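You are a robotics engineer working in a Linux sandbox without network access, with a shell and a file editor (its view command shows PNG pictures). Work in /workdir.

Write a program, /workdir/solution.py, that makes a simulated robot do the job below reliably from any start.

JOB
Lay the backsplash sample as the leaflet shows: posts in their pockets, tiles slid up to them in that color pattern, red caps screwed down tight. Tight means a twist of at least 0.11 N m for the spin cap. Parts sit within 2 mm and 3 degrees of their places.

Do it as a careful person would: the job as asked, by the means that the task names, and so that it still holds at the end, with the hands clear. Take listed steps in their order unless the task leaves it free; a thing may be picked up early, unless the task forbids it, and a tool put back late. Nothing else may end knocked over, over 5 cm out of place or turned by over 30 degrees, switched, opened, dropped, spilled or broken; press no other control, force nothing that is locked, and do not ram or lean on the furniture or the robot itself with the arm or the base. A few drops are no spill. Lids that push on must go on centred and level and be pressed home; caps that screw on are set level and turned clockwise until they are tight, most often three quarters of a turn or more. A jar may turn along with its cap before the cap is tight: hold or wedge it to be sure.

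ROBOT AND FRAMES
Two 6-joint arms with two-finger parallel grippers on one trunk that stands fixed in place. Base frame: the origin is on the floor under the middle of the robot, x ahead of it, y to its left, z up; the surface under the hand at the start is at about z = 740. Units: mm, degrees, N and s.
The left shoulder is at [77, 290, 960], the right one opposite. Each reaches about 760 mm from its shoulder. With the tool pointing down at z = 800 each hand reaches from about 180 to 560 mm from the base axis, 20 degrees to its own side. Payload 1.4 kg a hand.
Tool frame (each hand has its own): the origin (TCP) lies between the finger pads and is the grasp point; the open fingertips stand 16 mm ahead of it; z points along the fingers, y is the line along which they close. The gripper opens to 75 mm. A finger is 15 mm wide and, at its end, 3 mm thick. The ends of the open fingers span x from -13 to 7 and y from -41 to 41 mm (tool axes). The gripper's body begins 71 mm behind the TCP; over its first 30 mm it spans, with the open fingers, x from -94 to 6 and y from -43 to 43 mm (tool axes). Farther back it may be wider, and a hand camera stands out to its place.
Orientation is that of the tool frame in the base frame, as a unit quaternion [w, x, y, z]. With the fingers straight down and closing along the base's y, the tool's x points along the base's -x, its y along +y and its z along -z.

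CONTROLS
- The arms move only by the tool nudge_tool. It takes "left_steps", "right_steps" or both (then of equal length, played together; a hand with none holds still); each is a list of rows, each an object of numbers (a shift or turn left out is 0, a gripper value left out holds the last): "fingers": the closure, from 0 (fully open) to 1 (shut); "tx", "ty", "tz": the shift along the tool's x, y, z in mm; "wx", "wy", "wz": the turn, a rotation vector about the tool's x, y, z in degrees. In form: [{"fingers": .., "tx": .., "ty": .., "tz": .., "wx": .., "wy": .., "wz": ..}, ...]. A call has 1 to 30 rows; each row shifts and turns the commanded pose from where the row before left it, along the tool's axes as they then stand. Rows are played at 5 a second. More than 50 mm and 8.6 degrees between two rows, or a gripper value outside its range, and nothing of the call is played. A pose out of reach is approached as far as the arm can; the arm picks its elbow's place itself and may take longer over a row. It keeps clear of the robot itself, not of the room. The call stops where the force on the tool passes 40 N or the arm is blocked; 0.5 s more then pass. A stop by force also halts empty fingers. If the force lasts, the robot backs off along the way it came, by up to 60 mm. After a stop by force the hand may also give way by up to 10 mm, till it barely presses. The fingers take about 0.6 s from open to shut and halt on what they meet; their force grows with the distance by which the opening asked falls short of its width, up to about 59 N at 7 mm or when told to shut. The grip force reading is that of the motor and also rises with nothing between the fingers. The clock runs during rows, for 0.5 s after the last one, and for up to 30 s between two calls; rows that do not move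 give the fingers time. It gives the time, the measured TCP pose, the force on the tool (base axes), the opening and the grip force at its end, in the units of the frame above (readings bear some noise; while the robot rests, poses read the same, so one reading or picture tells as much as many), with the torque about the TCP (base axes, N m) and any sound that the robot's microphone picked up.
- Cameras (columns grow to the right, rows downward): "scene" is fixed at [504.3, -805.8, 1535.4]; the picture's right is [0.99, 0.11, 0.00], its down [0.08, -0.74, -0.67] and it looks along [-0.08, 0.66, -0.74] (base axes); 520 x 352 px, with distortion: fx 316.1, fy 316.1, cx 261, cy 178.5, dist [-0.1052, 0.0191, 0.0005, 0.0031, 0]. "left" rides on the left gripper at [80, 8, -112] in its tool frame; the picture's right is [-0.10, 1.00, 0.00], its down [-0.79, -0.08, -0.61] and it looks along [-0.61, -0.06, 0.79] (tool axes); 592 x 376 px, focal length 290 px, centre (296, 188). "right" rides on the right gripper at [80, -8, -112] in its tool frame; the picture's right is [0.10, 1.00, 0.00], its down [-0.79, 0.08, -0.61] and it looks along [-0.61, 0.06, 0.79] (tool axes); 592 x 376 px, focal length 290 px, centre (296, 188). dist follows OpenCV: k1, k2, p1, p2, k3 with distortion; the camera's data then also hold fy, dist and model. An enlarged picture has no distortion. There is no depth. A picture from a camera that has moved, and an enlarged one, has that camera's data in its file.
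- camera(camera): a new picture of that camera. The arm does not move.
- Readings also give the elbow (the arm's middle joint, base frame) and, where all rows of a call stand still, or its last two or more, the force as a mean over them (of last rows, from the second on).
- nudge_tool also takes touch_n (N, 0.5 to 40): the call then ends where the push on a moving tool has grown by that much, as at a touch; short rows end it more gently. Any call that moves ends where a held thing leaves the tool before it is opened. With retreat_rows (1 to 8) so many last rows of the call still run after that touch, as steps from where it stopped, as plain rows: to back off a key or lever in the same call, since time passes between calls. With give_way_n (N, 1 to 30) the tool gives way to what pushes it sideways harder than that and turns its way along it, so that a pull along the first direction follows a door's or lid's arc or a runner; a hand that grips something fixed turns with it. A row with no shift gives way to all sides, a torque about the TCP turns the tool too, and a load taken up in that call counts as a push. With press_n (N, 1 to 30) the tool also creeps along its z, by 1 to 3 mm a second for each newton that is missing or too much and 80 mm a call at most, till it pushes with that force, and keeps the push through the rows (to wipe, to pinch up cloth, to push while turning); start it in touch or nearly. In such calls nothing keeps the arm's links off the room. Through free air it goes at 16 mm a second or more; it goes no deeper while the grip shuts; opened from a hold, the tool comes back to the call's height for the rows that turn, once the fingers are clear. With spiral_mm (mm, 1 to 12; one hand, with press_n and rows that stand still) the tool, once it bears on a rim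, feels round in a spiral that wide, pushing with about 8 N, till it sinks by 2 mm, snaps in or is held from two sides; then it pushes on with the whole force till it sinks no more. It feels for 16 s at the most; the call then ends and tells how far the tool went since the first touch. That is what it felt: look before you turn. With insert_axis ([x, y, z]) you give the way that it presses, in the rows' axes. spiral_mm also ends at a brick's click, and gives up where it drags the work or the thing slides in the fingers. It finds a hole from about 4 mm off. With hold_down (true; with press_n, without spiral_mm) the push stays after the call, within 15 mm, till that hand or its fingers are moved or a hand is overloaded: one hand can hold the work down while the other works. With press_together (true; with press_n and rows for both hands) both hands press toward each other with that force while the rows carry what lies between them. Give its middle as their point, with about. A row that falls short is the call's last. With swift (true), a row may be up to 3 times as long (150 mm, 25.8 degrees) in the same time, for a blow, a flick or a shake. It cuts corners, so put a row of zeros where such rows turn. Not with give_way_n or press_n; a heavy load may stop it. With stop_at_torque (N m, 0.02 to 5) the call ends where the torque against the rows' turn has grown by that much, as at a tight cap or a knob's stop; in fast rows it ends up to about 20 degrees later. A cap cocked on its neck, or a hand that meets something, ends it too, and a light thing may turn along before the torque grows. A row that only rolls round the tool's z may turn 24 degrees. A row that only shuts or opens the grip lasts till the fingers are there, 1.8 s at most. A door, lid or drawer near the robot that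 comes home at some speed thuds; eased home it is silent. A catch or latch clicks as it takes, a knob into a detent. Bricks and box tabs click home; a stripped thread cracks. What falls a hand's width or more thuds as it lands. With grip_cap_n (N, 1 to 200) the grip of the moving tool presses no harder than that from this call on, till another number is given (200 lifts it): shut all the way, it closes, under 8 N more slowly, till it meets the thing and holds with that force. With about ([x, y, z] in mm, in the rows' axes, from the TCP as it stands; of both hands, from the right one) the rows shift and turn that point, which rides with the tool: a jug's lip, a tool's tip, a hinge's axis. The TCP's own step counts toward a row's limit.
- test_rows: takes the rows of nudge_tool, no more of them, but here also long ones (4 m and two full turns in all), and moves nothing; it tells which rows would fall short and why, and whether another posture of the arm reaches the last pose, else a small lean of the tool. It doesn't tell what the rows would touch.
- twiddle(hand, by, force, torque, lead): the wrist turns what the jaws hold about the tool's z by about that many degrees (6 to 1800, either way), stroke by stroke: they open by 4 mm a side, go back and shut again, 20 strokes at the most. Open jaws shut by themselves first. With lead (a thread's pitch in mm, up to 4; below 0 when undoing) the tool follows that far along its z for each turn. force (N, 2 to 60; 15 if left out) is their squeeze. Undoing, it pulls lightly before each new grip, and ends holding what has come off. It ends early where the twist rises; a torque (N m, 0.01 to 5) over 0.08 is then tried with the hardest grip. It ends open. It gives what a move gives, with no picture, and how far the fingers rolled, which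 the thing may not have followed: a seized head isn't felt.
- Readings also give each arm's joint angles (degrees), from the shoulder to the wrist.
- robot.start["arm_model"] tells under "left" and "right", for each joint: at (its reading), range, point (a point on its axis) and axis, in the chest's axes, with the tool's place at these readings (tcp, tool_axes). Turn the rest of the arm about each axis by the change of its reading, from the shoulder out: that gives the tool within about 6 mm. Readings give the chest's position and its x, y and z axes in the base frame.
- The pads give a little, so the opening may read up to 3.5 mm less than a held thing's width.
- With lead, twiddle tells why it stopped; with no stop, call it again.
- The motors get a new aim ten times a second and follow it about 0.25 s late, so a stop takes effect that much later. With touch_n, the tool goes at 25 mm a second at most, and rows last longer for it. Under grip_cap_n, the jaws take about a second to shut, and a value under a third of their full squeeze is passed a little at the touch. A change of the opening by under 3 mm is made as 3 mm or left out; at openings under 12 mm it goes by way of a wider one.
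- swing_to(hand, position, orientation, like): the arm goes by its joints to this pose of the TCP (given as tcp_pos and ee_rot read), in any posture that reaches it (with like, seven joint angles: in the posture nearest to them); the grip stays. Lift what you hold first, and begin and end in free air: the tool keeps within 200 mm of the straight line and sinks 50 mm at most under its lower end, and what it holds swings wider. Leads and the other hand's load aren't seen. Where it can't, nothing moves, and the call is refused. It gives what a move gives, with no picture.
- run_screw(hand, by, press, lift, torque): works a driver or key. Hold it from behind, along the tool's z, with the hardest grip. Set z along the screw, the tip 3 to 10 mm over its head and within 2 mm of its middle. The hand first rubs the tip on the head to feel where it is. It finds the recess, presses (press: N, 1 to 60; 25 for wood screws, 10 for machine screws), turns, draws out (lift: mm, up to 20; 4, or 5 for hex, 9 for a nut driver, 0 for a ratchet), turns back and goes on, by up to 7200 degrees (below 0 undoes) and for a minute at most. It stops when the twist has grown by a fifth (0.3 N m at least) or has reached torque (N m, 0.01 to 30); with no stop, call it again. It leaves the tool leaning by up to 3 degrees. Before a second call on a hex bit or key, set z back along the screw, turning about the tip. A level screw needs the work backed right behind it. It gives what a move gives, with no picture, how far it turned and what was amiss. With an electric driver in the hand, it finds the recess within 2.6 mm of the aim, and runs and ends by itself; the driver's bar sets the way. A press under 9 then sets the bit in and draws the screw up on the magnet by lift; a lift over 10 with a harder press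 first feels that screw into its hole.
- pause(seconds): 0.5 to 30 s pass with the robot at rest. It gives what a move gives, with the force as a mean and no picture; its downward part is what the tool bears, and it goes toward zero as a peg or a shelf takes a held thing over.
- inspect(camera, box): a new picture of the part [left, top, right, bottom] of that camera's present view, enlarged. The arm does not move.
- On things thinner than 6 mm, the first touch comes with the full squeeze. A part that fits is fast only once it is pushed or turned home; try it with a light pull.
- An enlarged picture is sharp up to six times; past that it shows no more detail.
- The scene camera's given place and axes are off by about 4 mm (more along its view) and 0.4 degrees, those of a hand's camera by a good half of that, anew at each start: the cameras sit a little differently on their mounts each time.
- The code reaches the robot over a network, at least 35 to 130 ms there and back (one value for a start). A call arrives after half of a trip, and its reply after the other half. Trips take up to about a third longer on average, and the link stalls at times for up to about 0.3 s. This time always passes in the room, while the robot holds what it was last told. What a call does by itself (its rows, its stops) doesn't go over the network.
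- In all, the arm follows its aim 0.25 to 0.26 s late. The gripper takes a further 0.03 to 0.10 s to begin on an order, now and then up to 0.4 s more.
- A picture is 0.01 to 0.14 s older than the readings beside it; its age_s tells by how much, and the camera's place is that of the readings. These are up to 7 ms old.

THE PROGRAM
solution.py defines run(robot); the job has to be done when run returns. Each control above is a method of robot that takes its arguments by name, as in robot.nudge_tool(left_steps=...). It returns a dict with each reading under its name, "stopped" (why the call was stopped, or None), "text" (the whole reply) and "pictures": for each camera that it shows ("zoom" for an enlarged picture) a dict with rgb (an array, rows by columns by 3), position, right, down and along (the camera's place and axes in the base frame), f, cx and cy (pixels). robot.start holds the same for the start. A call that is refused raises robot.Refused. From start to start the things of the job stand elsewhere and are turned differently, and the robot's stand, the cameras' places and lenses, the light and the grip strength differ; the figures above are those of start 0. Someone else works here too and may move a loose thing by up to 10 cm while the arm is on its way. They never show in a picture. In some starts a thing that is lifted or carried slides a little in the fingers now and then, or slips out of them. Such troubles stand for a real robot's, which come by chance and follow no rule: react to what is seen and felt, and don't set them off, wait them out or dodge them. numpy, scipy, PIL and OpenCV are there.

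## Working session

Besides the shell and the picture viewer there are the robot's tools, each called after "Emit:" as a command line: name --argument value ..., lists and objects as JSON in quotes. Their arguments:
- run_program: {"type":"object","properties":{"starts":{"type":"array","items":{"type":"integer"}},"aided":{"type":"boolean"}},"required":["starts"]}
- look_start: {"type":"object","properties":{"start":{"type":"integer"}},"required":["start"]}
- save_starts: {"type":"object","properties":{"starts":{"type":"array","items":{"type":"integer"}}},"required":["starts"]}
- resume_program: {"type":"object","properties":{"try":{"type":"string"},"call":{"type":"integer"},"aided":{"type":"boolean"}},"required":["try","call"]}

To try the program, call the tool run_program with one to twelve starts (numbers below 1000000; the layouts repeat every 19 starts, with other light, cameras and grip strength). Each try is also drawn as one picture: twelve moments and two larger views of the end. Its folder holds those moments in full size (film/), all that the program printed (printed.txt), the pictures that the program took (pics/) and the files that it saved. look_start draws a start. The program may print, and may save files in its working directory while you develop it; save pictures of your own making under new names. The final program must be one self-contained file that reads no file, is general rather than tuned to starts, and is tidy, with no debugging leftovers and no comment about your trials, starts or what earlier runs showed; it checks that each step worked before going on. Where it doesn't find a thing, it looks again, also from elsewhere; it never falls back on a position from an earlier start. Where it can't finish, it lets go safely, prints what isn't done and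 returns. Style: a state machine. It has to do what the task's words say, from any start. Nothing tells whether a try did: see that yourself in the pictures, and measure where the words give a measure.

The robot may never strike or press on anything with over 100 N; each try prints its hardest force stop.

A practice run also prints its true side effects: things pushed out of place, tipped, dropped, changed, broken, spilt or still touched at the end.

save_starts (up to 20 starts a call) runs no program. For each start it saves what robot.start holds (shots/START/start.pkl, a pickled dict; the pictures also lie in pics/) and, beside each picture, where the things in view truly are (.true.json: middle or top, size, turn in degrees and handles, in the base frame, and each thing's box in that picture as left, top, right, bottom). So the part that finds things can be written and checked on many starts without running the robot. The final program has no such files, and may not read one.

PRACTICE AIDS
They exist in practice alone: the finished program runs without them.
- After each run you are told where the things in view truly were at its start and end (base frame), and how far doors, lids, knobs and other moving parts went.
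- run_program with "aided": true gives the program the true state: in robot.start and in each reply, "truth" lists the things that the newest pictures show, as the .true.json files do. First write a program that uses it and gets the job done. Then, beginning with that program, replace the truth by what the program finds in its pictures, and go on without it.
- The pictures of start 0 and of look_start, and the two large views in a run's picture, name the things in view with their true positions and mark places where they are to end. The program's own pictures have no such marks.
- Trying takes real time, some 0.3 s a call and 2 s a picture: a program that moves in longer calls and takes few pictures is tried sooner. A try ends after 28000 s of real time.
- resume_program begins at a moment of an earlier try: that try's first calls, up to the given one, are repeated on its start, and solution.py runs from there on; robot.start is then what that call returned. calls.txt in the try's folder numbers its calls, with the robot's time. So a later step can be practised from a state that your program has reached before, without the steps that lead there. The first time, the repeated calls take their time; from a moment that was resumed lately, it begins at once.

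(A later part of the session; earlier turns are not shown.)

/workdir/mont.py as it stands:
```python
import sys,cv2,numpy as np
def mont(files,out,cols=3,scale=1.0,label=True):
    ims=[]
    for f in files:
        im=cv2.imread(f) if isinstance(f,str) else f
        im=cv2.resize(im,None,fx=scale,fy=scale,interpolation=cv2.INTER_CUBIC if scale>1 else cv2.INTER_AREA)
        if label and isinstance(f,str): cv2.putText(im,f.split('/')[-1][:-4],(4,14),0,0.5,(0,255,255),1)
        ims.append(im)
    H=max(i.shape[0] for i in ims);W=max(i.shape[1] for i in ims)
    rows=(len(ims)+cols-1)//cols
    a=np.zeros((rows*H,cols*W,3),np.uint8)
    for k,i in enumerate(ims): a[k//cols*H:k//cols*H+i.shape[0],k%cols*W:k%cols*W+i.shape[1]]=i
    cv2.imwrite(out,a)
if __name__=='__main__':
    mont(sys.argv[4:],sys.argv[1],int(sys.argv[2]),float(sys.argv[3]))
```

```bash
cd /workdir; cat parts/f_job.py
```

```text
# ---------------------------------------------------------------- the job

CRUISE, LOOKOUT = 836., 960.
VIEWPOINTS = [
    ('left', 290, 40, 0, 10), ('left', 260, 220, 0, 12), ('left', 260, 400, 0, 12),
    ('right', 260, -540, 0, 12), ('right', 260, -360, 0, 12), ('right', 290, -170, 0, 10),
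    ('right', 430, -150, 0, -3), ('right', 430, -450, 0, -3), ('right', 330, -430, -70, 8), ('right', 350, -250, 70, 8),
    ('left', 350, 200, -70, 8), ('left', 420, 100, 0, -3), ('left', 430, 300, 0, -3), ('left', 330, 300, 70, 8),
]
FIRST_ROUND = 6
PATIENCE = 16
TIGHT, IDLE_TWIST = 0.22, 0.09


class State(Enum):
    SURVEY = auto()
    PLAN = auto()
    APPROACH = auto()
    DRAW_NEARER = auto()
    GRASP = auto()
    PUT = auto()
    PUT_BACK = auto()
    CHECK = auto()
    SLIDE = auto()
    SCREW = auto()
    RECOVER = auto()
    FINISH = auto()


class Job:
    """The state machine: each state is the method of its name, and gives the next one."""

    def __init__(self, robot):
        self.robot, self.calibration = robot, Calibration()
        self.arms = [Arm(robot, hand, self.calibration) for hand in SIDE]
        self.arm, self.parked = self.arms[0], {self.arms[1]}
        self.sightings, self.vacated, self.placed, self.done = [], [], {}, set()
        self.route = self.held = self.grip = self.origin = self.focus = None
        self.tries, self.fumbles, self.slides = 0, 0, Counter()

    def run(self):
        state = State.SURVEY
        while state:
            try:
                state = getattr(self, state.name.lower())()
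            except (Setback, self.robot.Refused) as trouble:
                print(f'Setback in {state.name}: {trouble}.')
                self.tries += 1
                state = State.RECOVER if self.tries < PATIENCE else State.FINISH

    # -- what is known

    @property
    def board(self):
        return self.calibration.board

    def on_board(self, but=None):
        return [Thing(slot.kind, self.board @ pose) for slot, pose in self.placed.items() if slot != but]

    def loose(self):
        """The sightings that are believed: the best borne out, as many as are needed, and none inside another."""
        room = Counter(slot.kind for slot in SLOTS if slot not in self.placed)
        kept = []
        for thing in sorted(self.sightings, key=lambda t: -t.credit):
            if room[thing.kind] > 0 and not any(thing.overlaps(other) for other in kept):
                kept.append(thing)
                room[thing.kind] -= 1
        return kept

    def others(self, thing=None):
        return [other for other in self.loose() if other is not thing] + self.on_board()

    def open_slots(self):
        stage = next((stage for stage in STAGES if not self.done.issuperset(stage)), [])
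        return [slot for slot in stage if slot not in self.done]

    def missing(self):
        return Counter(slot.kind for slot in self.open_slots() if slot not in self.placed) \
            - Counter(thing.kind for thing in self.loose())

    def forget(self, thing):
        self.sightings = [other for other in self.sightings if not other.overlaps(thing)]

    # -- looking

    def note(self, view, within=np.inf):
        """Notes the loose things that a picture shows, and gives those sightings."""
        fresh = []
        for kind, result in find_parts(view, {slot.kind for slot in SLOTS if slot not in self.placed}, slack=1.5):
            thing = Thing(kind, result.pose, result.support ** 4 * result.length)
            hidden = any(thing.overlaps(other) and result.pose[2, 3] < other.pose[2, 3] + 5 for other in self.on_board())
            if result.support < 0.8 or hidden or apart(result.pose, view.camera) > within:
                continue
            known = next((t for t in self.sightings if t.kind == kind and apart(t.pose, thing.pose) < 28), None)
            if known is None:
                self.sightings.append(thing)
            else:
                known.pose = thing.pose if within < np.inf or thing.credit > known.credit / 2 else known.pose
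                known.credit += thing.credit
            fresh.append(known or thing)
        return fresh

    def track(self, thing, spread, covers=(), also=(), support=0.65):
        """Measures a thing in an enlarged picture, near its pose or these others. Gives None where it is at none."""
        shape, guesses = SHAPES[thing.kind], [thing.pose, *also]
        view = self.arm.zoom(np.concatenate([Thing(thing.kind, guess).corners for guess in guesses]), 7.)
        masks = [view.hidden([solid for other in covers for solid in other.solids])]
        for reaches in ((4, 2.5, 1.5, 1), (8, 6, 4, 2.5, 1.5, 1)):
            fits = [fit(shape, [view], guess, spread, reaches, masks=masks) for guess in guesses]
            fits = [result for result in fits if result.good(support, 0.4 * sum(shape.size))]
            if fits:
                return max(fits, key=lambda result: result.support - 0.01 * result.surprise).pose
        return None

    def locate_board(self, also=()):
        """The board's pose as the hand at work sees it from where it is."""
        view = self.arm.look()
        masks = [view.hidden([solid for thing in self.others() + list(also) for solid in thing.solids])]
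        result = fit(SHAPES['board'], [view], self.board, (6, 6, 6, 2, 2, 2), (8, 4, 2, 1), masks=masks)
        if result.good(0.7, 200):
            self.calibration.update(view, result)
        elif 0 < result.support < 0.4:
            self.calibration.knows_board = False
            raise Setback('the board is not where it was')
        return fit(SHAPES['board'], [view], self.board, (3, 3, 3, 0.7, 0.7, 0.5), (3, 1.5, 1), masks=masks).pose

    def measure(self, slot, *also):
        """Looks at the thing in a slot, as last known or at these poses. Gives its pose on the board, or None."""
        arm, gap, T = find_vantage(self.arms, self.arm, Thing(slot.kind, self.board @ self.placed[slot]), 62.)
        self.use(arm).travel(T, T[2, 3], gap)
        board = self.locate_board()
        tall = [other for other in self.on_board(but=slot) if other.kind in ('post', 'cap') and slot.row]
        pose = self.track(Thing(slot.kind, board @ self.placed[slot]), (3, 5, 2, 3, 3, 3), tall,
                          [board @ other for other in also], 0.75)
        return None if pose is None else inv(board) @ pose

    # -- moving

    def use(self, arm):
        """Takes this arm for the work, with the other one out of its way."""
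        for other in self.arms:
            if other is not arm:
                self.park(other)
        self.arm = arm
        self.parked.discard(arm)
        return arm

    def park(self, arm):
        if arm not in self.parked:
            self.arm, side = arm, SIDE[arm.hand]
            arm.travel(tool_pose((270, 460 * side, LOOKOUT - 20), 20 * side), 880.)
            self.parked.add(arm)

    def shove(self, face, length, obstacles, relocate):
        """Pushes a tile's face with the fingertips. relocate gives the face as it is seen from just above it."""
        arm, gap, touch = find_shove(self.arms, self.arm, face, length, obstacles)
        touch = inv(face) @ touch
        self.use(arm).travel(arm.raised(face @ shift(-10) @ touch, (face @ touch)[2, 3] + 20), CRUISE - 15, gap)
        face = relocate()
        arm.reach(face @ shift(-10, 0, 12) @ touch, 3.)
        arm.reach(face @ shift(-10) @ touch, 1.5, 6)
        arm.glide([face @ shift(length) @ touch], 6)
        arm.glide([face @ shift(length - 16, 0, 3) @ touch], 8)
        arm.rise(arm.pose[2, 3] + 35)

    # -- the states

    def survey(self):
        """Looks over the table until the board and the things that are needed next are known."""
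        first = not self.sightings and not self.placed
        viewpoints = list(VIEWPOINTS)
        if self.focus is not None:
            x, y = self.focus[:2, 3]
            viewpoints.sort(key=lambda v: np.hypot(v[1] + 100 - x, v[2] - y))
        views = []
        for number, (hand, x, y, yaw, pitch) in enumerate(viewpoints, 1):
            arm = self.use(next(arm for arm in self.arms if arm.hand == hand))
            if not arm.mount_known:
                arm.find_mount(arm.first_view)
            arm.travel(tool_pose((x, y, LOOKOUT), yaw, pitch), 900., 0. if arm.mount_known else FULL_GAP)
            views.append(arm.look())
            if not arm.mount_known:
                arm.find_mount(views[-1])
            if first or not self.calibration.knows_board:
                result = find_board(views[-1])
                if result:
                    self.calibration.update(views[-1], result)
            if number >= FIRST_ROUND or not first:
                while views:
                    self.note(views.pop())
                if self.calibration.knows_board and not self.missing():
                    return State.PLAN
        print('Not found:', ', '.join(self.missing()) if self.calibration.knows_board else 'the board')
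        return State.FINISH

    def plan(self):
        """Chooses the next slot in the leaflet's order, the thing for it, and the way there."""
        slots = self.open_slots()
        self.tries += 1
        if not slots or self.tries > PATIENCE:
            return State.FINISH
        if self.missing() or not self.calibration.knows_board:
            return State.SURVEY
        for slot in slots:
            if slot in self.placed:
                self.route = Route(0., None, slot)
                return State.CHECK
        things = sorted(self.loose(), key=lambda thing: thing.pose[0, 3])
        if slots[0].row:
            pairings = [[(next(thing for thing in things if thing.kind == slot.kind), slot) for slot in slots]]
        else:
            alike = [thing for thing in things if thing.kind == slots[0].kind]
            pairings = [list(zip(order, slots)) for order in itertools.permutations(alike)]
        plans = [[find_route(self.arms, thing, slot, self.board, self.others(thing), self.vacated)
                  for thing, slot in pairing] for pairing in pairings]
        routes = [route for route in min(plans, key=lambda plan: sum(min(route.cost, 99) for route in plan))
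                  if route.cost < np.inf]
        if not routes:
            for route in plans[0]:
                self.forget(route.thing)
            raise Setback(f'there is no way to bring a {slots[0].kind} to its place')
        self.route = min(routes, key=lambda route: (apart(route.thing.pose, self.board) > 220, route.thing.pose[0, 3]))
        return State.APPROACH

    def approach(self):
        """Goes over the chosen thing and sees whether it is still there."""
        route, thing = self.route, self.route.thing
        if route.draw:
            arm, gap, T = find_vantage(self.arms, self.arm, thing, CRUISE - thing.pose[2, 3])
        else:
            arm, gap = route.arm, handling(thing.kind).opening
            T = arm.raised(best_take(arm, thing, route.grip, points_of(self.others(thing)))[1] @ route.grip, CRUISE)
        self.use(arm).travel(T, CRUISE, gap)
        before, view = thing.pose, arm.look()
        if thing not in self.note(view, 280.):
            result = refine(thing.kind, [view], before, before[2, 3], slack=1.5)
            if not result.good(0.75, 0.5 * sum(SHAPES[thing.kind].size)):
                print(f'No {thing.kind} is where it was seen.')
                self.sightings.remove(thing)
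                self.focus = before
                return State.PLAN
            thing.pose = result.pose
        turned = 0. if thing.kind == 'cap' else abs(wrap(yaw_of(thing.pose) - yaw_of(before), 180))
        if apart(thing.pose, before) > 22 or turned > 12:
            return State.PLAN
        if thing.kind == 'cap':
            thing.pose = thing.pose @ turn(z=yaw_of(before) - yaw_of(thing.pose))
        return State.DRAW_NEARER if route.draw else State.GRASP

    def draw_nearer(self):
        """Slides a tile that is out of reach along its rails toward the robot."""
        tile, length = self.route.thing, self.route.draw

        def relocate():
            pose = self.track(tile, (5, 5, 4, 1.5, 1.5, 4))
            if pose is None:
                raise Setback(f'the {tile.kind} is not where it was seen')
            tile.pose = pose
            return shift(z=-2) @ toward_robot(tile)

        self.shove(toward_robot(tile), length + 1, points_of(self.others(tile)), relocate)
        self.forget(tile)
        self.sightings.append(Thing(tile.kind, shift(*toward_robot(tile)[:3, 0] * length) @ tile.pose, tile.credit))
        return State.PLAN

    def grasp(self):
        arm, thing, grip = self.arm, self.route.thing, self.route.grip
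        manner = handling(thing.kind)
        cost, thing.pose = best_take(arm, thing, grip, points_of(self.others(thing)), 0.2)
        if cost == np.inf:
            return State.PLAN
        spread = (5, 5, 4, 1.5, 1.5, 4) if thing.kind.endswith('tile') else (5, 5, 4, 3, 3, 6)
        for _ in range(3):
            before = thing.pose
            arm.reach(arm.raised(before @ grip, (before @ grip)[2, 3] + 24), 2.5)
            pose = self.track(thing, spread)
            if pose is None:
                raise Setback(f'the {thing.kind} is not where it was seen')
            thing.pose = pose if thing.kind.endswith('tile') or tilt_of(pose) > 6 else levelled(pose, pose[2, 3])
            if apart(pose, before) < 5:
                break
        arm.reach(thing.pose @ grip, 1., 8)
        arm.grip(manner.force)
        if abs(arm.gap - manner.width) > 4:
            raise Setback(f'the fingers closed to {arm.gap} mm on the {thing.kind}')
        self.held, self.grip, self.origin, self.fumbles = thing, inv(thing.pose) @ arm.pose, thing.pose, 0
        if thing.kind.endswith('tile'):
            self.vacated.append(thing.pose[:3, 3])
        self.forget(thing)
        return State.PUT

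    def in_hand(self):
        """Measures how the held thing sits between the fingers."""
        arm, thing = self.arm, self.held
        thing.pose = arm.pose @ inv(self.grip)
        pose = self.track(thing, (4, 4, 4, 4, 4, 4)) if abs(arm.gap - handling(thing.kind).width) < 5 else None
        if pose is None:
            raise Setback(f'the {thing.kind} is not in the hand as it was taken')
        thing.pose, self.grip = pose, inv(pose) @ arm.pose

    def put(self):
        """Carries the held thing to its slot, or to the board's margin, and lets it go there."""
        arm, thing, route = self.arm, self.held, self.route
        obstacles = points_of([other for other in self.others() if thing.kind != 'cap' or other.kind != 'post'])
        way = best_put(arm, thing.kind, self.grip, self.board, route.ways, obstacles, 0.4)[1]
        if way is None:
            raise Setback(f'the {thing.kind} cannot be put down in this grip')
        hover = self.board @ way[0] @ self.grip
        arm.travel(arm.raised(hover, hover[2, 3] + 22), CRUISE)
        for attempt in range(5):
            self.in_hand()
            board = self.locate_board([thing])
            miss = twist(inv(board @ way[0]) @ thing.pose)
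            if attempt and norm(miss[:2]) < 1.5 and abs(miss[2]) < 2.5 and norm(miss[3:]) < 1.5:
                break
            arm.reach(board @ way[0] @ self.grip, 0.9, 8)
        arm.glide([board @ pose @ self.grip for pose in way[1:]], 3)
        if thing.kind == 'cap' and not route.aside:
            self.feel_for_stem(board @ way[-1])
        rest = arm.pose @ inv(self.grip)
        arm.release(handling(thing.kind).release)
        self.held = None
        if route.aside:
            self.sightings.append(Thing(thing.kind, levelled(rest, BOARD_TOP), thing.credit))
        else:
            slot = route.slot
            self.placed[slot] = shift(slot.x, slot.row * ROW_ENTRY, THREAD_START * (slot.kind == 'cap')) if slot.kind != 'post' \
                else slot.home
        arm.rise(arm.pose[2, 3] + 30)
        return State.PLAN if route.aside else State.CHECK

    def put_back(self):
        """Sets the held thing down where it was taken."""
        arm, thing = self.arm, self.held
        resting = self.origin @ self.grip
        arm.travel(arm.raised(resting, resting[2, 3] + 20), CRUISE)
        arm.glide([shift(z=-3) @ resting], 4)
        arm.release(handling(thing.kind).release)
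        self.held = None
        self.sightings.append(Thing(thing.kind, self.origin, thing.credit))
        arm.rise(arm.pose[2, 3] + 30)
        return State.PLAN

    def feel_for_stem(self, pressed):
        """Circles with a cap that has landed on the stem's tip, until it slides down."""
        arm = self.arm
        for radius in (3., 5., 7., None):
            if (arm.pose @ inv(self.grip))[2, 3] < pressed[2, 3] + 15:
                return
            if radius:
                arm.glide([pressed @ shift(*point) @ self.grip for point in circle(radius, 8, 10)] + [pressed @ self.grip],
                          6)
        raise Setback('the cap does not go over the stem')

    def check(self):
        """Sees whether the thing that was let go sits in its slot; if not, it counts as loose again."""
        slot = self.route.slot
        lane = [shift(slot.x, slot.row * y) for y in np.linspace(ROW_HOME, ROW_ENTRY, 3)]
        pose = self.measure(slot, *lane * abs(slot.row))
        if pose is not None:
            dx, dy, dz = pose[:3, 3] - slot.home[:3, 3]
            yaw, tilt = abs(wrap(yaw_of(pose), 180)), tilt_of(pose)
            self.placed[slot] = pose
            if slot.kind == 'cap' and np.hypot(dx, dy) < 5 and dz < 14:
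                return State.SCREW
            if slot.kind == 'post' and max(abs(dx), abs(dy)) < 2 and dz < 1.6 and tilt < 3 and yaw < 3:
                return self.tick(slot)
            if slot.row and abs(dx) + 1.5 * max(dz, 0) < 3.5 and yaw < 3:
                return self.tick(slot) if slot.row * dy < 0.7 + 0.5 * min(self.slides[slot], 3) else State.SLIDE
            self.sightings.append(Thing(slot.kind, self.board @ pose, 1e4))
        self.focus = self.board @ self.placed.pop(slot)
        print(f'The {slot} does not sit as it should.')
        return State.PLAN

    def tick(self, slot):
        print(f'The {slot} is in place.')
        self.done.add(slot)
        self.tries = 0
        return State.PLAN

    def slide(self):
        """Pushes a tile along its lane up to the posts."""
        slot = self.route.slot
        y = self.placed[slot][1, 3]
        face = flat(slot.x, y + slot.row * TILE_WIDTH / 2, 0, -90 * slot.row)
        self.tries += 1
        if self.tries > PATIENCE:
            return State.FINISH
        obstacles = points_of(self.loose() + self.on_board(but=slot))
        self.shove(self.board @ face, abs(y) - ROW_HOME + 10, obstacles, lambda: self.locate_board() @ face)
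        self.placed[slot] = slot.home
        self.slides[slot] += 1
        return State.CHECK

    def screw(self):
        """Turns a cap down stroke by stroke until the twist shows that it is tight."""
        slot = self.route.slot
        manner, height = handling('cap'), self.placed[slot][2, 3]
        arm, grip, first, last = find_strokes(self.arms, self.arm, flat(*apply(self.board, slot.home[:3, 3] + 5 * UP), 0))
        self.use(arm).travel(flat(*apply(self.board, (slot.x, 0, height + 24)), first) @ grip, CRUISE, manner.opening)
        pose = self.track(Thing('cap', self.locate_board() @ self.placed[slot]), (3, 3, 2, 2, 2, 3))
        if pose is None:
            raise Setback('the cap is not on its post')
        x, y, top = pose[:3, 3]
        to_go = (height - TILE_HEIGHT) / THREAD_PITCH * 360
        turned, free = 0., [IDLE_TWIST]

        def at(yaw, press=0.):
            return flat(x, y, top - min(turned, to_go) / 360 * THREAD_PITCH - press, yaw) @ grip

        def arc(start, end, press=0.):
            return [at(yaw, press) for yaw in np.linspace(start, end, int(np.ceil(abs(end - start) / 7.5)) + 1)[1:]]

        while turned < to_go + 720:
            arm.reach(at(first), 1.5, 10)
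            arm.grip(manner.force)
            if abs(arm.gap - manner.width) > 3:
                raise Setback(f'the fingers closed to {arm.gap} mm on the cap')
            yaw, tight = first, False
            while yaw > last and not tight:
                step = min(yaw - last, 60 if turned + 60 < to_go - 300 else 15)
                arm.glide(arc(yaw, yaw - step, 4.), 24)
                yaw, turned = yaw - step, turned + step
                moment = arm.reply[arm.hand + '_moment'][2]
                tight = moment > TIGHT + min(np.median(free), IDLE_TWIST)
                free.append(moment)
            arm.release(manner.opening)
            if tight:
                break
            arm.glide(arc(last, first), 24)
        arm.rise(arm.pose[2, 3] + 30)
        self.placed[slot] = slot.home
        pose = self.measure(slot, shift(z=4.5) @ slot.home, shift(z=9) @ slot.home)
        if tight and pose is not None and pose[2, 3] < TILE_HEIGHT + 3.8:
            return self.tick(slot)
        raise Setback('the cap is not down tight')

    def recover(self):
        """Frees the hand, finds out what it still holds, and takes the work up again."""
        arm = self.arm
        arm.play([], rest=3)
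        if self.held and abs(arm.gap - handling(self.held.kind).width) > 5:
            print(f'The {self.held.kind} has left the hand.')
            self.held, self.focus = None, arm.pose
        if not self.held and arm.gap > 4:
            arm.release(min(arm.gap + 10, FULL_GAP))
        arm.rise(CRUISE)
        self.fumbles += 1
        return State.PLAN if not self.held else State.PUT if self.fumbles < 3 else State.PUT_BACK

    def finish(self):
        """Lets go of what is held, clears the hands and tells what is not done."""
        try:
            if self.held:
                self.put_back()
            for arm in (self.arm, *self.arms):
                self.park(arm)
        except (Setback, self.robot.Refused) as trouble:
            print(f'The hands may not be clear: {trouble}.')
        left = [str(slot) for slot in SLOTS if slot not in self.done]
        print('Not done: ' + ', '.join(left) + '.' if left else 'The sample is laid and both caps are tight.')


def run(robot):
    Job(robot).run()
```

```bash
cd /workdir; cat parts/z_dev.py; for f in ed.py ov.py rp.py t21.py t22.py t12.py; do echo "#### $f"; cat tmp/$f; done; ls runs
```

```text
# ---- development harness
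import pickle, os, sys, time, traceback, copy
np.set_printoptions(precision=1, suppress=True, linewidth=200)
LOGF = []
class Spy:
    def __init__(s, robot):
        s.robot = robot; s.start = robot.start; s.Refused = robot.Refused; s.log = []; s.t = robot.start.get('t', 0); s.n = 0
    def __getattr__(s, name):
        if name.startswith('__'): raise AttributeError(name)
        def f(**k):
            s.n += 1
            r = getattr(s.robot, name)(**k); s.t = r.get('t', s.t)
            s.log.append(dict(n=s.n, name=name, args=k, r={a: b for a, b in r.items() if a != 'pictures'}))
            extra = {a: b for a, b in r.items() if not a.startswith(('left', 'right', 'chest')) and a not in ('t', 'text', 'pictures', 'truth', 'stopped')}
            extra = {a: b for a, b in extra.items() if name == 'nudge_tool' or name == 'swing_to'}
            extra.update({a: b for a, b in r.items() if 'out of reach' in a})
            if extra or r.get('stopped'): say('!!', name, extra, r.get('stopped'))
            return r
        return f
    def __reduce__(s): return (get_spy, ())
def get_spy(): return SPY
FITS = []
_fit = fit
def fit(shape, views, guess, spread, reaches=(6, 3, 1.5, 1), covers=(), masks=None):
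    r = _fit(shape, views, guess, spread, reaches, covers, masks)
    kind = [k for k, v in SHAPES.items() if v is shape]
    FITS.append(dict(kind=kind[0] if kind else None, guess=guess, spread=spread, reaches=reaches, covers=list(covers), res=r.__dict__,
                     views=[dict(n=v.n, hand=v.arm.hand, q=v.q, gap=v.gap, tool=v.tool, mount=v.arm.mount.copy(), f=v.f) for v in views]))
    return r
_view_init = View.__init__
def _vi(self, picture, arm):
    _view_init(self, picture, arm); self.n = SPY.n
    cv2.imwrite('v%03d.png' % self.n if self.n else 'v000%s.png' % arm.hand, np.asarray(picture['rgb'])[:, :, ::-1])
    VIEWS[self.n] = dict(f=self.f, centre=self.centre, hand=arm.hand, q=self.q, gap=self.gap, tool=self.tool, mount=arm.mount.copy())
View.__init__ = _vi
VIEWS = {}; MOVES = []; SNAPS = {}
_glide = Arm.glide
def _gl(self, poses, *a, **k):
    q0 = self.q; _glide(self, poses, *a, **k)
    MOVES.append(dict(n=SPY.n, hand=self.hand, q0=q0, q=self.q, goal=self.joints_for(poses[-1]), cmd=inverse(self.hand, self.aim), miss=self.miss(poses[-1]), learn=True, bias=self.bias.copy()))
Arm.glide = _gl
def say(*a): LOGF.append(' '.join(['[%d %.0fs]' % (SPY.n, SPY.t)] + ['%.2f' % x if isinstance(x, float) else str(x) for x in a]))
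_print = print
def print(*a):
    say('>>', *a)
    if 'is in place' not in str(a[0]): _print('[%d]' % SPY.n, *a)
def lastfit(): r = FITS[-1]['res']; return 's%.2f l%.0f' % (r['support'], r['length'])
def wrapm(name, after=None, before=None):
    old = getattr(Job, name)
    def f(self, *a, **k):
        if before: before(self, *a)
        r = old(self, *a, **k)
        if after: after(self, r, *a)
        return r
    setattr(Job, name, f)
def dumps(job):
    def enc(o):
        if isinstance(o, Arm): return ('Arm', o.hand)
        if isinstance(o, (Thing, Route, Slot)): return (type(o).__name__, id(o), {k: enc(v) for k, v in o.__dict__.items()})
        if isinstance(o, (list, set)): return (type(o).__name__, [enc(x) for x in o])
        if isinstance(o, Counter): return ('Counter', [(enc(k), v) for k, v in o.items()])
        if isinstance(o, dict): return ('dict', [(enc(k), enc(v)) for k, v in o.items()])
        return ('raw', copy.deepcopy(o))
    return dict(job={k: enc(v) for k, v in job.__dict__.items() if k not in ('robot', 'calibration', 'arms', 'survey')}, cal=copy.deepcopy(job.calibration.__dict__),
                arms=[copy.deepcopy({k: v for k, v in a.__dict__.items() if k not in ('robot', 'calibration', 'first_view', 'blind')}) for a in job.arms],
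                pic=[(a.first_view.f, a.first_view.centre) for a in job.arms])
def loads(S, robot):
    job = Job.__new__(Job); job.robot = robot; job.calibration = Calibration(); job.calibration.__dict__.update(S['cal']); job.arms = []; seen = {}
    for d, (f, c) in zip(S['arms'], S['pic']):
        a = Arm.__new__(Arm); a.__dict__.update(d); a.robot, a.calibration, a.blind = robot, job.calibration, {}
        a.first_view = View(dict(rgb=np.zeros((376, 592, 3), np.uint8), f=f, cx=c[0], cy=c[1]), a); job.arms.append(a)
    def dec(e):
        if e[0] == 'Arm': return [a for a in job.arms if a.hand == e[1]][0]
        if e[0] in ('Thing', 'Route', 'Slot'):
            if e[1] not in seen: seen[e[1]] = globals()[e[0]](**{k: dec(v) for k, v in e[2].items()})
            return seen[e[1]]
        if e[0] in ('list', 'set'): return {'list': list, 'set': set}[e[0]](dec(x) for x in e[1])
        if e[0] == 'Counter': return Counter({dec(k): v for k, v in e[1]})
        if e[0] == 'dict': return {dec(k): dec(v) for k, v in e[1]}
        return e[1]
    job.__dict__.update({k: dec(v) for k, v in S['job'].items()})
    return job
for st in State:
    def bef(self, st=st):
        SNAPS.setdefault(SPY.n, (st.name, dumps(self)))
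        if st is not State.PLAN: say(st.name, self.arm.hand)
    wrapm(st.name.lower(), before=bef)
def descr(job, r):
    ro = job.route
    if r is State.APPROACH:
        g = ro.grip
        say('route', ro.slot, 'from', ro.thing.pose[:3, 3], 'cost', float(ro.cost), 'draw %d' % ro.draw if ro.draw else '%s grip %s pitch %.0f %s' % (ro.arm.hand, g[:3, 3], np.degrees(np.arcsin(g[2, 0])), 'ASIDE' * ro.aside))
wrapm('plan', descr)
wrapm('survey', lambda j, r: say('board', j.board[:2, 3], yaw_of(j.board), [(t.kind[:7], *np.int32(t.pose[:3, 3]).tolist(), int(t.credit)) for t in j.loose()], 'rest', [(t.kind[:7], *np.int32(t.pose[:2, 3]).tolist(), int(t.credit)) for t in j.sightings if t not in j.loose()]))
wrapm('track', lambda j, r, t, *a: say(' track', t.kind[:7], None if r is None else twist(inv(t.pose) @ r), *['s%.2f l%.0f' % (f['res']['support'], f['res']['length']) for f in FITS[-12:] if f['views'][0]['n'] == SPY.n]))
wrapm('locate_board', lambda j, r, *a: say(' board', twist(inv(j.board) @ r), lastfit()))
wrapm('measure', lambda j, r, slot, *e: say(' MEASURE', slot, None if r is None else twist(inv(slot.home) @ r)))
_fs = find_shove
def find_shove(*a):
    r = _fs(*a); say(' shove', r[0].hand, r[1], 'tilt', 180 - tilt_of(r[2])); return r
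_fk = find_strokes
def find_strokes(*a):
    r = _fk(*a); say(' strokes', r[0].hand, 'tilt', 180 - tilt_of(r[1]), r[2], r[3]); return r
def dump():
    pickle.dump(dict(log=SPY.log, fits=FITS, views=VIEWS, moves=MOVES), open('log.pkl', 'wb')); pickle.dump(SNAPS, open('snaps.pkl', 'wb'))
    open('log.txt', 'w').write('\n'.join(LOGF) + '\n')
def report(truth):
    b = [t for t in truth if 'backer' in t['name']][0]; B = flat(*b['centre'][:2], BOARD_TOP, b['yaw']); out = []
    for t in truth:
        k = {'leveling post': 'post', 'spin cap': 'cap'}.get(t['name'], t['name'])
        if k not in SHAPES: continue
        p = apply(inv(B), t['centre']); s = min((s for s in SLOTS if s.kind == k), key=lambda s: norm(s.home[:2, 3] - p[:2]))
        out.append('%s %.1f %.1f z%.1f %s' % (str(s)[:14], *(p[:2] - s.home[:2, 3]), p[2], '' if k == 'cap' else 'y%.1f' % wrap(t['yaw'] - b['yaw'], 180)))
    say('TRUTH', '; '.join(out)); _print('; '.join(out))
def run(robot):
    global SPY
    SPY = Spy(robot)
    try:
        if robot.start.get('t', 0) > 0.5:
            name, n = open('/workdir/tmp/resume.txt').read().split(); SPY.n = int(n)
            st, S = pickle.load(open(f'/workdir/runs/{name}/snaps.pkl', 'rb'))[int(n)]
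            job = loads(S, SPY); first = [getattr(job, st.lower())]; survey = job.survey
            job.survey = lambda: (first.pop() if first else survey)()
            if st == 'SURVEY': job.survey = survey
            job.run()
        else: Job(SPY).run()
        if 'truth' in robot.start: report(SPY.camera(camera='scene')['truth'])
    except Exception: say(traceback.format_exc()); traceback.print_exc(file=sys.stdout)
    finally: dump()
#### ed.py
def sub(f,a,b,n=1):
    s=open('/workdir/parts/'+f).read(); assert s.count(a)>=1,(f,a); open('/workdir/parts/'+f,'w').write(s.replace(a,b) if n==0 else s.replace(a,b,n))
def swap(f,start,end,new):
    s=open('/workdir/parts/'+f).read(); i=s.index(start); j=s.index(end,i) if end else len(s); open('/workdir/parts/'+f,'w').write(s[:i]+new+s[j:])
#### ov.py
from off import *
out=[];run=None
for a in sys.argv[3:]:
    if 'start' in a: run=a;L=getlog(run)
    else:
        r=[int(x) for x in a.split('-')]
        out+=[overlay(run,n,L) for n in range(r[0],r[-1]+1) if n in L['views']]
mont(out,'/workdir/tmp/m.png',int(sys.argv[1]),float(sys.argv[2]))
#### rp.py
from off import *
import copy
src=open('/workdir/parts/z_dev.py').read()
exec(src[src.index('def loads'):src.index('for st in State')])
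class Replay:
    class Refused(Exception): pass
    def __init__(s,run,n): s.run=run;s.L=getlog(run);s.log={l['n']:l for l in s.L['log']};s.n=n
    def pic(s,n):
        v=s.L['views'][n];return dict(rgb=cv2.imread(f'/workdir/runs/{s.run}/v%03d.png'%n)[:,:,::-1],f=v['f'],cx=v['centre'][0],cy=v['centre'][1])
    def view(s,job,n):
        v=s.L['views'][n];a=[a for a in job.arms if a.hand==v['hand']][0];a.q,a.gap=v['q'],v['gap'];job.arm=a;return View(s.pic(n),a)
def snaps(run): return pickle.load(open(f'/workdir/runs/{run}/snaps.pkl','rb'))
def job_at(run,S,n):
    j=loads(copy.deepcopy(S[n][1]),Replay(run,n))
    for a in j.arms: a.__dict__.setdefault('caution',0)
    return j
def checks(runs):
    for run in runs:
        S=snaps(run);L=getlog(run);log={l['n']:l for l in L['log']}
        for n,(st,_) in S.items():
            if st!='CHECK': continue
            k=n+1
            while k in log and log[k]['name']!='camera': k+=1
            if k+1 in log and log[k+1]['name']=='inspect': yield run,S,n,k
#### t21.py
# dataset of tile measurements with truth
from off import *
import re
out=[]
for r in sorted(glob.glob('/workdir/runs/017_*')+glob.glob('/workdir/runs/02[2-9]_*')):
    run=r.split('/')[-1];L=getlog(run)
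    for line in open(r+'/log.txt'):
        m=re.match(r'\[(\d+) .*MEASURE (.*?) (\[.*\]|None)',line)
        if not m: continue
        n=int(m[1]);slot=[s for s in SLOTS if str(s)==m[2]][0]
        tr=[l for l in L['log'] if l['n']==n-1][0]['r']['truth'];b=[t for t in tr if 'backer' in t['name']]
        if not b: continue
        B=flat(*b[0]['centre'][:2],BOARD_TOP,b[0]['yaw']);name={'post':'leveling post','cap':'spin cap'}.get(slot.kind,slot.kind)
        c=[(apply(inv(B),t['centre'])-slot.home[:3,3],wrap(t['yaw']-b[0]['yaw'],180)) for t in tr if t['name']==name]
        if not c: continue
        c=min(c,key=lambda c:norm(c[0]))
        Fb=[f for f in L['fits'] if f['views'][0]['n']==n-1];Ft=[f for f in L['fits'] if f['views'][0]['n']==n]
        out.append(dict(run=run,n=n,slot=(slot.kind,slot.x,slot.row),truth=c,meas=None if m[3]=='None' else np.array(m[3][1:-1].split(),float),Fb=Fb,Ft=Ft,vb=L['views'][n-1],vt=L['views'][n]))
pickle.dump(out,open('meas.pkl','wb'));print(len(out))
rows=[]
for e in out:
    if e['slot'][2]==0 or e['meas'] is None: continue
    v=e['Ft'][0]['views'][0];cam=v['tool']@v['mount'];B=e['Fb'][-1]['res']['pose'];p=apply(inv(B),cam[:3,3])-[e['slot'][1],e['slot'][2]*26.4+e['meas'][1],0]
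    t=e['truth'][0]
    if abs(t[2]-4)>0.5 or abs(t[0])>1.6: print('not in lane',e['run'],e['n'],e['slot'],t,e['meas'])
    else: rows.append((e['slot'][0],abs(p[0])>abs(p[1]),e['meas'][0],e['meas'][1]-t[1],e['meas'][2]))
for k in sorted({r[:2] for r in rows}):
    a=np.array([r[2:] for r in rows if r[:2]==k]);print(k,len(a),'rms',np.sqrt((a**2).mean(0)),'mean',a.mean(0),'max',abs(a).max(0))
#### t22.py
from rp import *
for run,n in(('022_start20',458),('022_start22',47),('022_start33',46)):
    S=snaps(run);k=max(k for k in S if k<=n and S[k][0]!='zz');j=job_at(run,S,k);sl=j.open_slots()[0];th=[t for t in j.loose() if t.kind==sl.kind][0]
    print(run,k,S[k][0],sl,th.pose[:3,3],yaw_of(th.pose),tilt_of(th.pose),[a.caution for a in j.arms])
    a=j.arms[th.pose[1,3]<0 and 1 or 0]
    for yaw in(-45,-25,0,25,45,70):
      for pitch in (0,15):
        T=tool_pose(th.pose[:3,3]+(0,0,28),yaw,pitch);q=a.joints_for(T,6)
        print('  ',yaw,pitch,None if q is None else (q.round(0).tolist(),forward(a.hand,q)[:3,3].round(0).tolist(),round(room_from_stand(forward(a.hand,q))),round(apart(T@a.mount,frame(p=arm_root(a.hand)))),crowding(T,32,points_of(j.others(th)))))
#### t12.py
from off import *
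from lay import layout
import time
def mkarms():
    cal=Calibration();cal.state[:]=0;arms=[]
    for h in SIDE:
        a=Arm.__new__(Arm);a.hand=h;a.calibration=cal;a.mount=frame(np.array([[-.1*SIDE[h],1,0],[-.79,-.08*SIDE[h],-.61],[-.61,-.06*SIDE[h],.79]]).T,(80,8*SIDE[h],-112));a.blind={};a.caution=0;a.q=MID_POSTURE;a.gap=75
        a.first_view=View(dict(rgb=np.zeros((376,592,3)),f=290,cx=296,cy=188),a);arms.append(a)
    return cal,arms
def sim(s):
    cal,arms=mkarms();T=layout(s);b=[t for t in T if 'backer' in t['name']][0]
    cal.state[26:]=*b['centre'][:2],b['yaw'];cal.knows_board=True
    j=Job.__new__(Job);j.calibration=cal;j.arms=arms;j.arm=arms[0];j.placed={};j.done=set();j.tries=0;j.sightings=[];j.vacated=[]
    for t in T:
        k={'leveling post':'post','spin cap':'cap'}.get(t['name'],t['name'])
        if k in SHAPES: j.sightings.append(Thing(k,flat(*t['centre'][:2],t['centre'][2]-t['size'][2]/2,t['yaw']),100))
    if s==3: j.sightings.append(Thing('post',flat(215,150,743,30),100))
    out=[];t0=time.time()
    while True:
        try: st=j.plan()
        except Setback as e: out.append(str(e));break
        if st is not State.APPROACH: out.append(st.name);break
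        r=j.route;k=r.thing.kind;nm=k[0]+(k.split()[1][0] if ' ' in k else '')
        if r.draw:
            a,g,t=find_shove(arms,j.arm,toward_robot(r.thing),r.draw+3,points_of(j.others(r.thing)));find_vantage(arms,a,r.thing,82)
            out.append('%s:draw%d(%d,g%d)'%(nm,r.draw,180-tilt_of(t),g));r.thing.pose=shift(*toward_robot(r.thing)[:3,0]*r.draw)@r.thing.pose;continue
        j.vacated+=[r.thing.pose[:3,3]]*k.endswith('tile');j.arm=r.arm;c,way=best_put(r.arm,k,r.grip,j.board,r.ways,points_of([o for o in j.others(r.thing) if k!='cap' or o.kind!='post']),.4)
        d='%s:%s%.0f p%.0f'%(nm,r.arm.hand[0].upper(),r.cost,np.degrees(np.arcsin(r.grip[2,0])))+(' l%.0f'%tilt_of(way[-1]) if tilt_of(way[-1])>1 else '')
        if r.aside: r.thing.pose=j.board@shift(z=3)@way[-1];d+=' ASIDE'
        else:
            j.forget(r.thing);sl=r.slot
            if sl.row:
                a,g,t=find_shove(arms,j.arm,j.board@flat(sl.x,sl.row*73.4,0,-90*sl.row),32,points_of(j.others()));d+=' s%s%.0f%s'%('' if a is j.arm else '*',180-tilt_of(t),'g' if g else '')
            if k=='cap':
                a,g,f,l=find_strokes(arms,j.arm,flat(*apply(j.board,(sl.x,0,13)),0));d+=' t%s%.0f/%d'%('' if a is j.arm else '*',180-tilt_of(g),f-l)
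            find_vantage(arms,j.arm,Thing(k,j.board@sl.home),62)
            j.placed[sl]=sl.home;j.done.add(sl);j.tries=0
        out.append(d)
    print(s,'%.0fs'%(time.time()-t0),' | '.join(out))
if __name__=='__main__':
    for s in map(int,sys.argv[1:]) if len(sys.argv)>1 else range(19):
        try: sim(s)
        except Setback as e: print(s,'SETBACK',e)
002_start1
003_start0
004_start0
005_start0
006_start0
006_start19
007_start0
008_start0
009_start1
009_start11
009_start14
009_start15
009_start16
009_start2
009_start3
009_start4
009_start5
009_start7
009_start8
009_start9
010_start0
010_start1
010_start12
010_start6
011_start0
012_start0
013_start0
014_start0
015_start0
015_start12
015_start2
015_start6
016_start0
016_start1
016_start2
016_start3
017_start10
017_start17
017_start4
017_start9
018_start10
018_start4
019_start10
019_start4
020_start10
020_start4
021_start10
021_start4
022_start20
022_start22
022_start24
022_start26
022_start27
022_start30
022_start32
022_start33
```

View /workdir/start0/pics/000_scene.png

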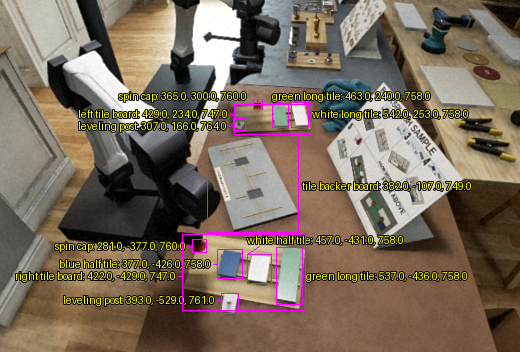

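```bash
cd /workdir/tmp; cat off.py; python3 t21.py
```

```text
import sys,json,glob,pickle,os
sys.path.insert(0,'/workdir')
from mont import mont
for p in ('a_geom','b_shapes','c_vision','d_robot','e_plan','f_job'): exec(open(f'/workdir/parts/{p}.py').read())
np.set_printoptions(precision=2,suppress=True,linewidth=190)
def reading_pose(r,h):
    q=r[h+'_ee_rot']; return frame(Rotation.from_quat([q[1],q[2],q[3],q[0]]).as_matrix(),r[h+'_tcp_pos'])
def loadpic(f):
    j=json.load(open(f[:-3]+'json'));j['rgb']=cv2.imread(f)[:,:,::-1].copy()
    R=np.array([j['right'],j['down'],j['along']]).T;U,_,V=np.linalg.svd(R)
    j['T']=frame(U@V,j['position']);return j
class FakeArm:
    def __init__(s,h,cal=None): s.hand=h;s.cal=cal;s.mount=None
    def true_pose(s,q): return forward(s.hand,q+(joint_error(q,s.cal.state[s.cal.TERMS[s.hand]]) if s.cal else 0))
def oldrun(run):
    log=pickle.load(open(run+'/log.pkl','rb'));cal=Calibration();arms={h:FakeArm(h,cal) for h in SIDE};views=[];truth={}
    files=[f for f in sorted(glob.glob(run+'/pics/*.png')) if '/000_' not in f];k=0
    for l in log:
        for t in l['r'].get('truth',[]): truth[(t['name'],tuple(t['centre']))]=t
        if 'left_tcp_pos' in l['r']: r=l['r']
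        if l['name'] in('camera','inspect'):
            f=files[k];k+=1;h=l['args']['camera']
            if h=='scene': continue
            j=loadpic(f);a=arms[h];a.q=inverse(h,reading_pose(r,h));a.gap=r[h+'_finger_gap']
            if a.mount is None: a.mount=inv(reading_pose(r,h))@j['T']
            v=View(j,a);v.file=f;v.given=inv(reading_pose(r,h))@j['T'];views.append(v)
    return arms,views,list(truth.values())
def draw(view,items,im=None,mask=True):
    if im is None:
        im=np.uint8(view.rgb[:,:,::-1]).copy()
        if mask: cv2.drawContours(im,cv2.findContours(view.hidden(),cv2.RETR_LIST,cv2.CHAIN_APPROX_NONE)[0],-1,(255,0,255),1)
    for kind,f in items:
        sh=SHAPES[kind];T=inv(view.camera)@f.pose
        for c in sh.contours:
            P,n=trace(c,T,view,sh.spacing*1.3);S=apply(T,P)
            for u in view.project(S[S[:,2]>30]):
                if 0<=u[0]<im.shape[1] and 0<=u[1]<im.shape[0]: im[int(u[1]):int(u[1])+1+(view.f>400),int(u[0]):int(u[0])+1+(view.f>400)]=(0,0,255) if kind!="cap" else (255,255,0)
        u=view.project(T[:3,3]);cv2.putText(im,'%s %.2f'%(kind[:7],f.support),(int(u[0])-20,int(u[1])),0,.4,(0,0,0),1)
    return im
def startview(run,h,arm):
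    st=pickle.load(open(run+'/start.pkl','rb')) if os.path.exists(run+'/start.pkl') else pickle.load(open('/workdir/shots/0/start.pkl','rb'))
    j=loadpic(f'{run}/pics/000_{h}.png');T=reading_pose(st,h);arm.q=inverse(h,T);arm.gap=st[h+'_finger_gap'];arm.mount=inv(T)@j['T'];arm.mount[:3,3]=(80,8*SIDE[h],-112)
    v=View(j,arm);f=fit(finger_shape(v.gap),[v],v.tool,(2,2,2,.25,.25,.25),(6,4,2,1),masks=[np.zeros((376,592),np.uint8)])
    arm.mount=inv(f.pose)@v.camera;return f
class Frozen:
    def __init__(s,d): s.d=d;s.hand=d['hand'];s.mount=d['mount'];s.q=d['q'];s.gap=d['gap']
    def true_pose(s,q): return s.d['tool']
def getlog(run): return pickle.load(open(f'/workdir/runs/{run}/log.pkl','rb'))
def getview(run,n,L=None,d=None):
    L=L or getlog(run);v=L['views'][n]
    return View(dict(rgb=cv2.imread(f'/workdir/runs/{run}/v{n:03d}.png')[:,:,::-1].copy(),f=v['f'],cx=v['centre'][0],cy=v['centre'][1]),Frozen(d or v))
def overlay(run,n,L=None,last=2):
    L=L or getlog(run);F=[f for f in L['fits'] if f['kind'] and any(v['n']==n for v in f['views'])];im=None
    best={}
    for f in F: best[(f['kind'],tuple(np.round(f['res']['pose'][:2,3]/25)))]=f
    for f in best.values():
        v=getview(run,n,L,[v for v in f['views'] if v['n']==n][0]);im=draw(v,[(f['kind'],Fit(**f['res']))],im)
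    if im is None: im=draw(getview(run,n,L),[])
    cv2.putText(im,f'{run[4:]} {n}',(4,14),0,.5,(0,255,255),1);return im
177
not in lane 022_start24 220 ('white long tile', 76.4, 1) [-2.25 22.9   6.  ] [-3.  22.1  2.1  0.1  1.1 -0.1]
not in lane 022_start26 227 ('green long tile', -76.4, 1) [ 0.76 22.06  7.  ] [-0.6 22.   1.1 -6.5  0.5  0.5]
not in lane 022_start26 239 ('green long tile', -76.4, 1) [-0.55 -2.65  6.  ] [-0.5 -3.2  1.5 -4.2 -0.3 -2. ]
not in lane 022_start26 410 ('white half tile', -114.60000000000001, -1) [  1.   -18.09   6.  ] [  0.7 -18.    2.4   2.   -3.1  -0.6]
not in lane 022_start26 434 ('white half tile', -114.60000000000001, -1) [  1.   -18.09   6.  ] [  0.1 -17.6   2.1   2.3  -3.4  -0.7]
not in lane 022_start26 447 ('white half tile', -114.60000000000001, -1) [-0.66  0.94  5.  ] [-1.   0.6  0.4  1.2 -1.9 -0.3]
('blue half tile', np.False_) 1 rms [0.9  0.61 0.2 ] mean [-0.9   0.61 -0.2 ] max [0.9  0.61 0.2 ]
('blue half tile', np.True_) 18 rms [0.76 0.99 1.5 ] mean [-0.24  0.68 -0.78] max [1.8  1.93 4.2 ]
('green long tile', np.False_) 2 rms [0.36 0.44 0.51] mean [-0.2   0.26 -0.5 ] max [0.5  0.61 0.6 ]
('green long tile', np.True_) 64 rms [1.49 2.69 1.76] mean [0.86 0.86 1.22] max [ 4.9  20.03  3.6 ]
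('white half tile', np.False_) 1 rms [0.   0.38 1.5 ] mean [ 0.   -0.38 -1.5 ] max [0.   0.38 1.5 ]
('white half tile', np.True_) 11 rms [0.85 0.64 0.87] mean [-0.13  0.02 -0.71] max [2.1  1.28 1.9 ]
('white long tile', np.False_) 1 rms [0.5  1.25 0.5 ] mean [-0.5   1.25 -0.5 ] max [0.5  1.25 0.5 ]
('white long tile', np.True_) 37 rms [1.49 0.6  0.93] mean [-0.97 -0.08 -0.72] max [2.4  2.32 2.1 ]
```

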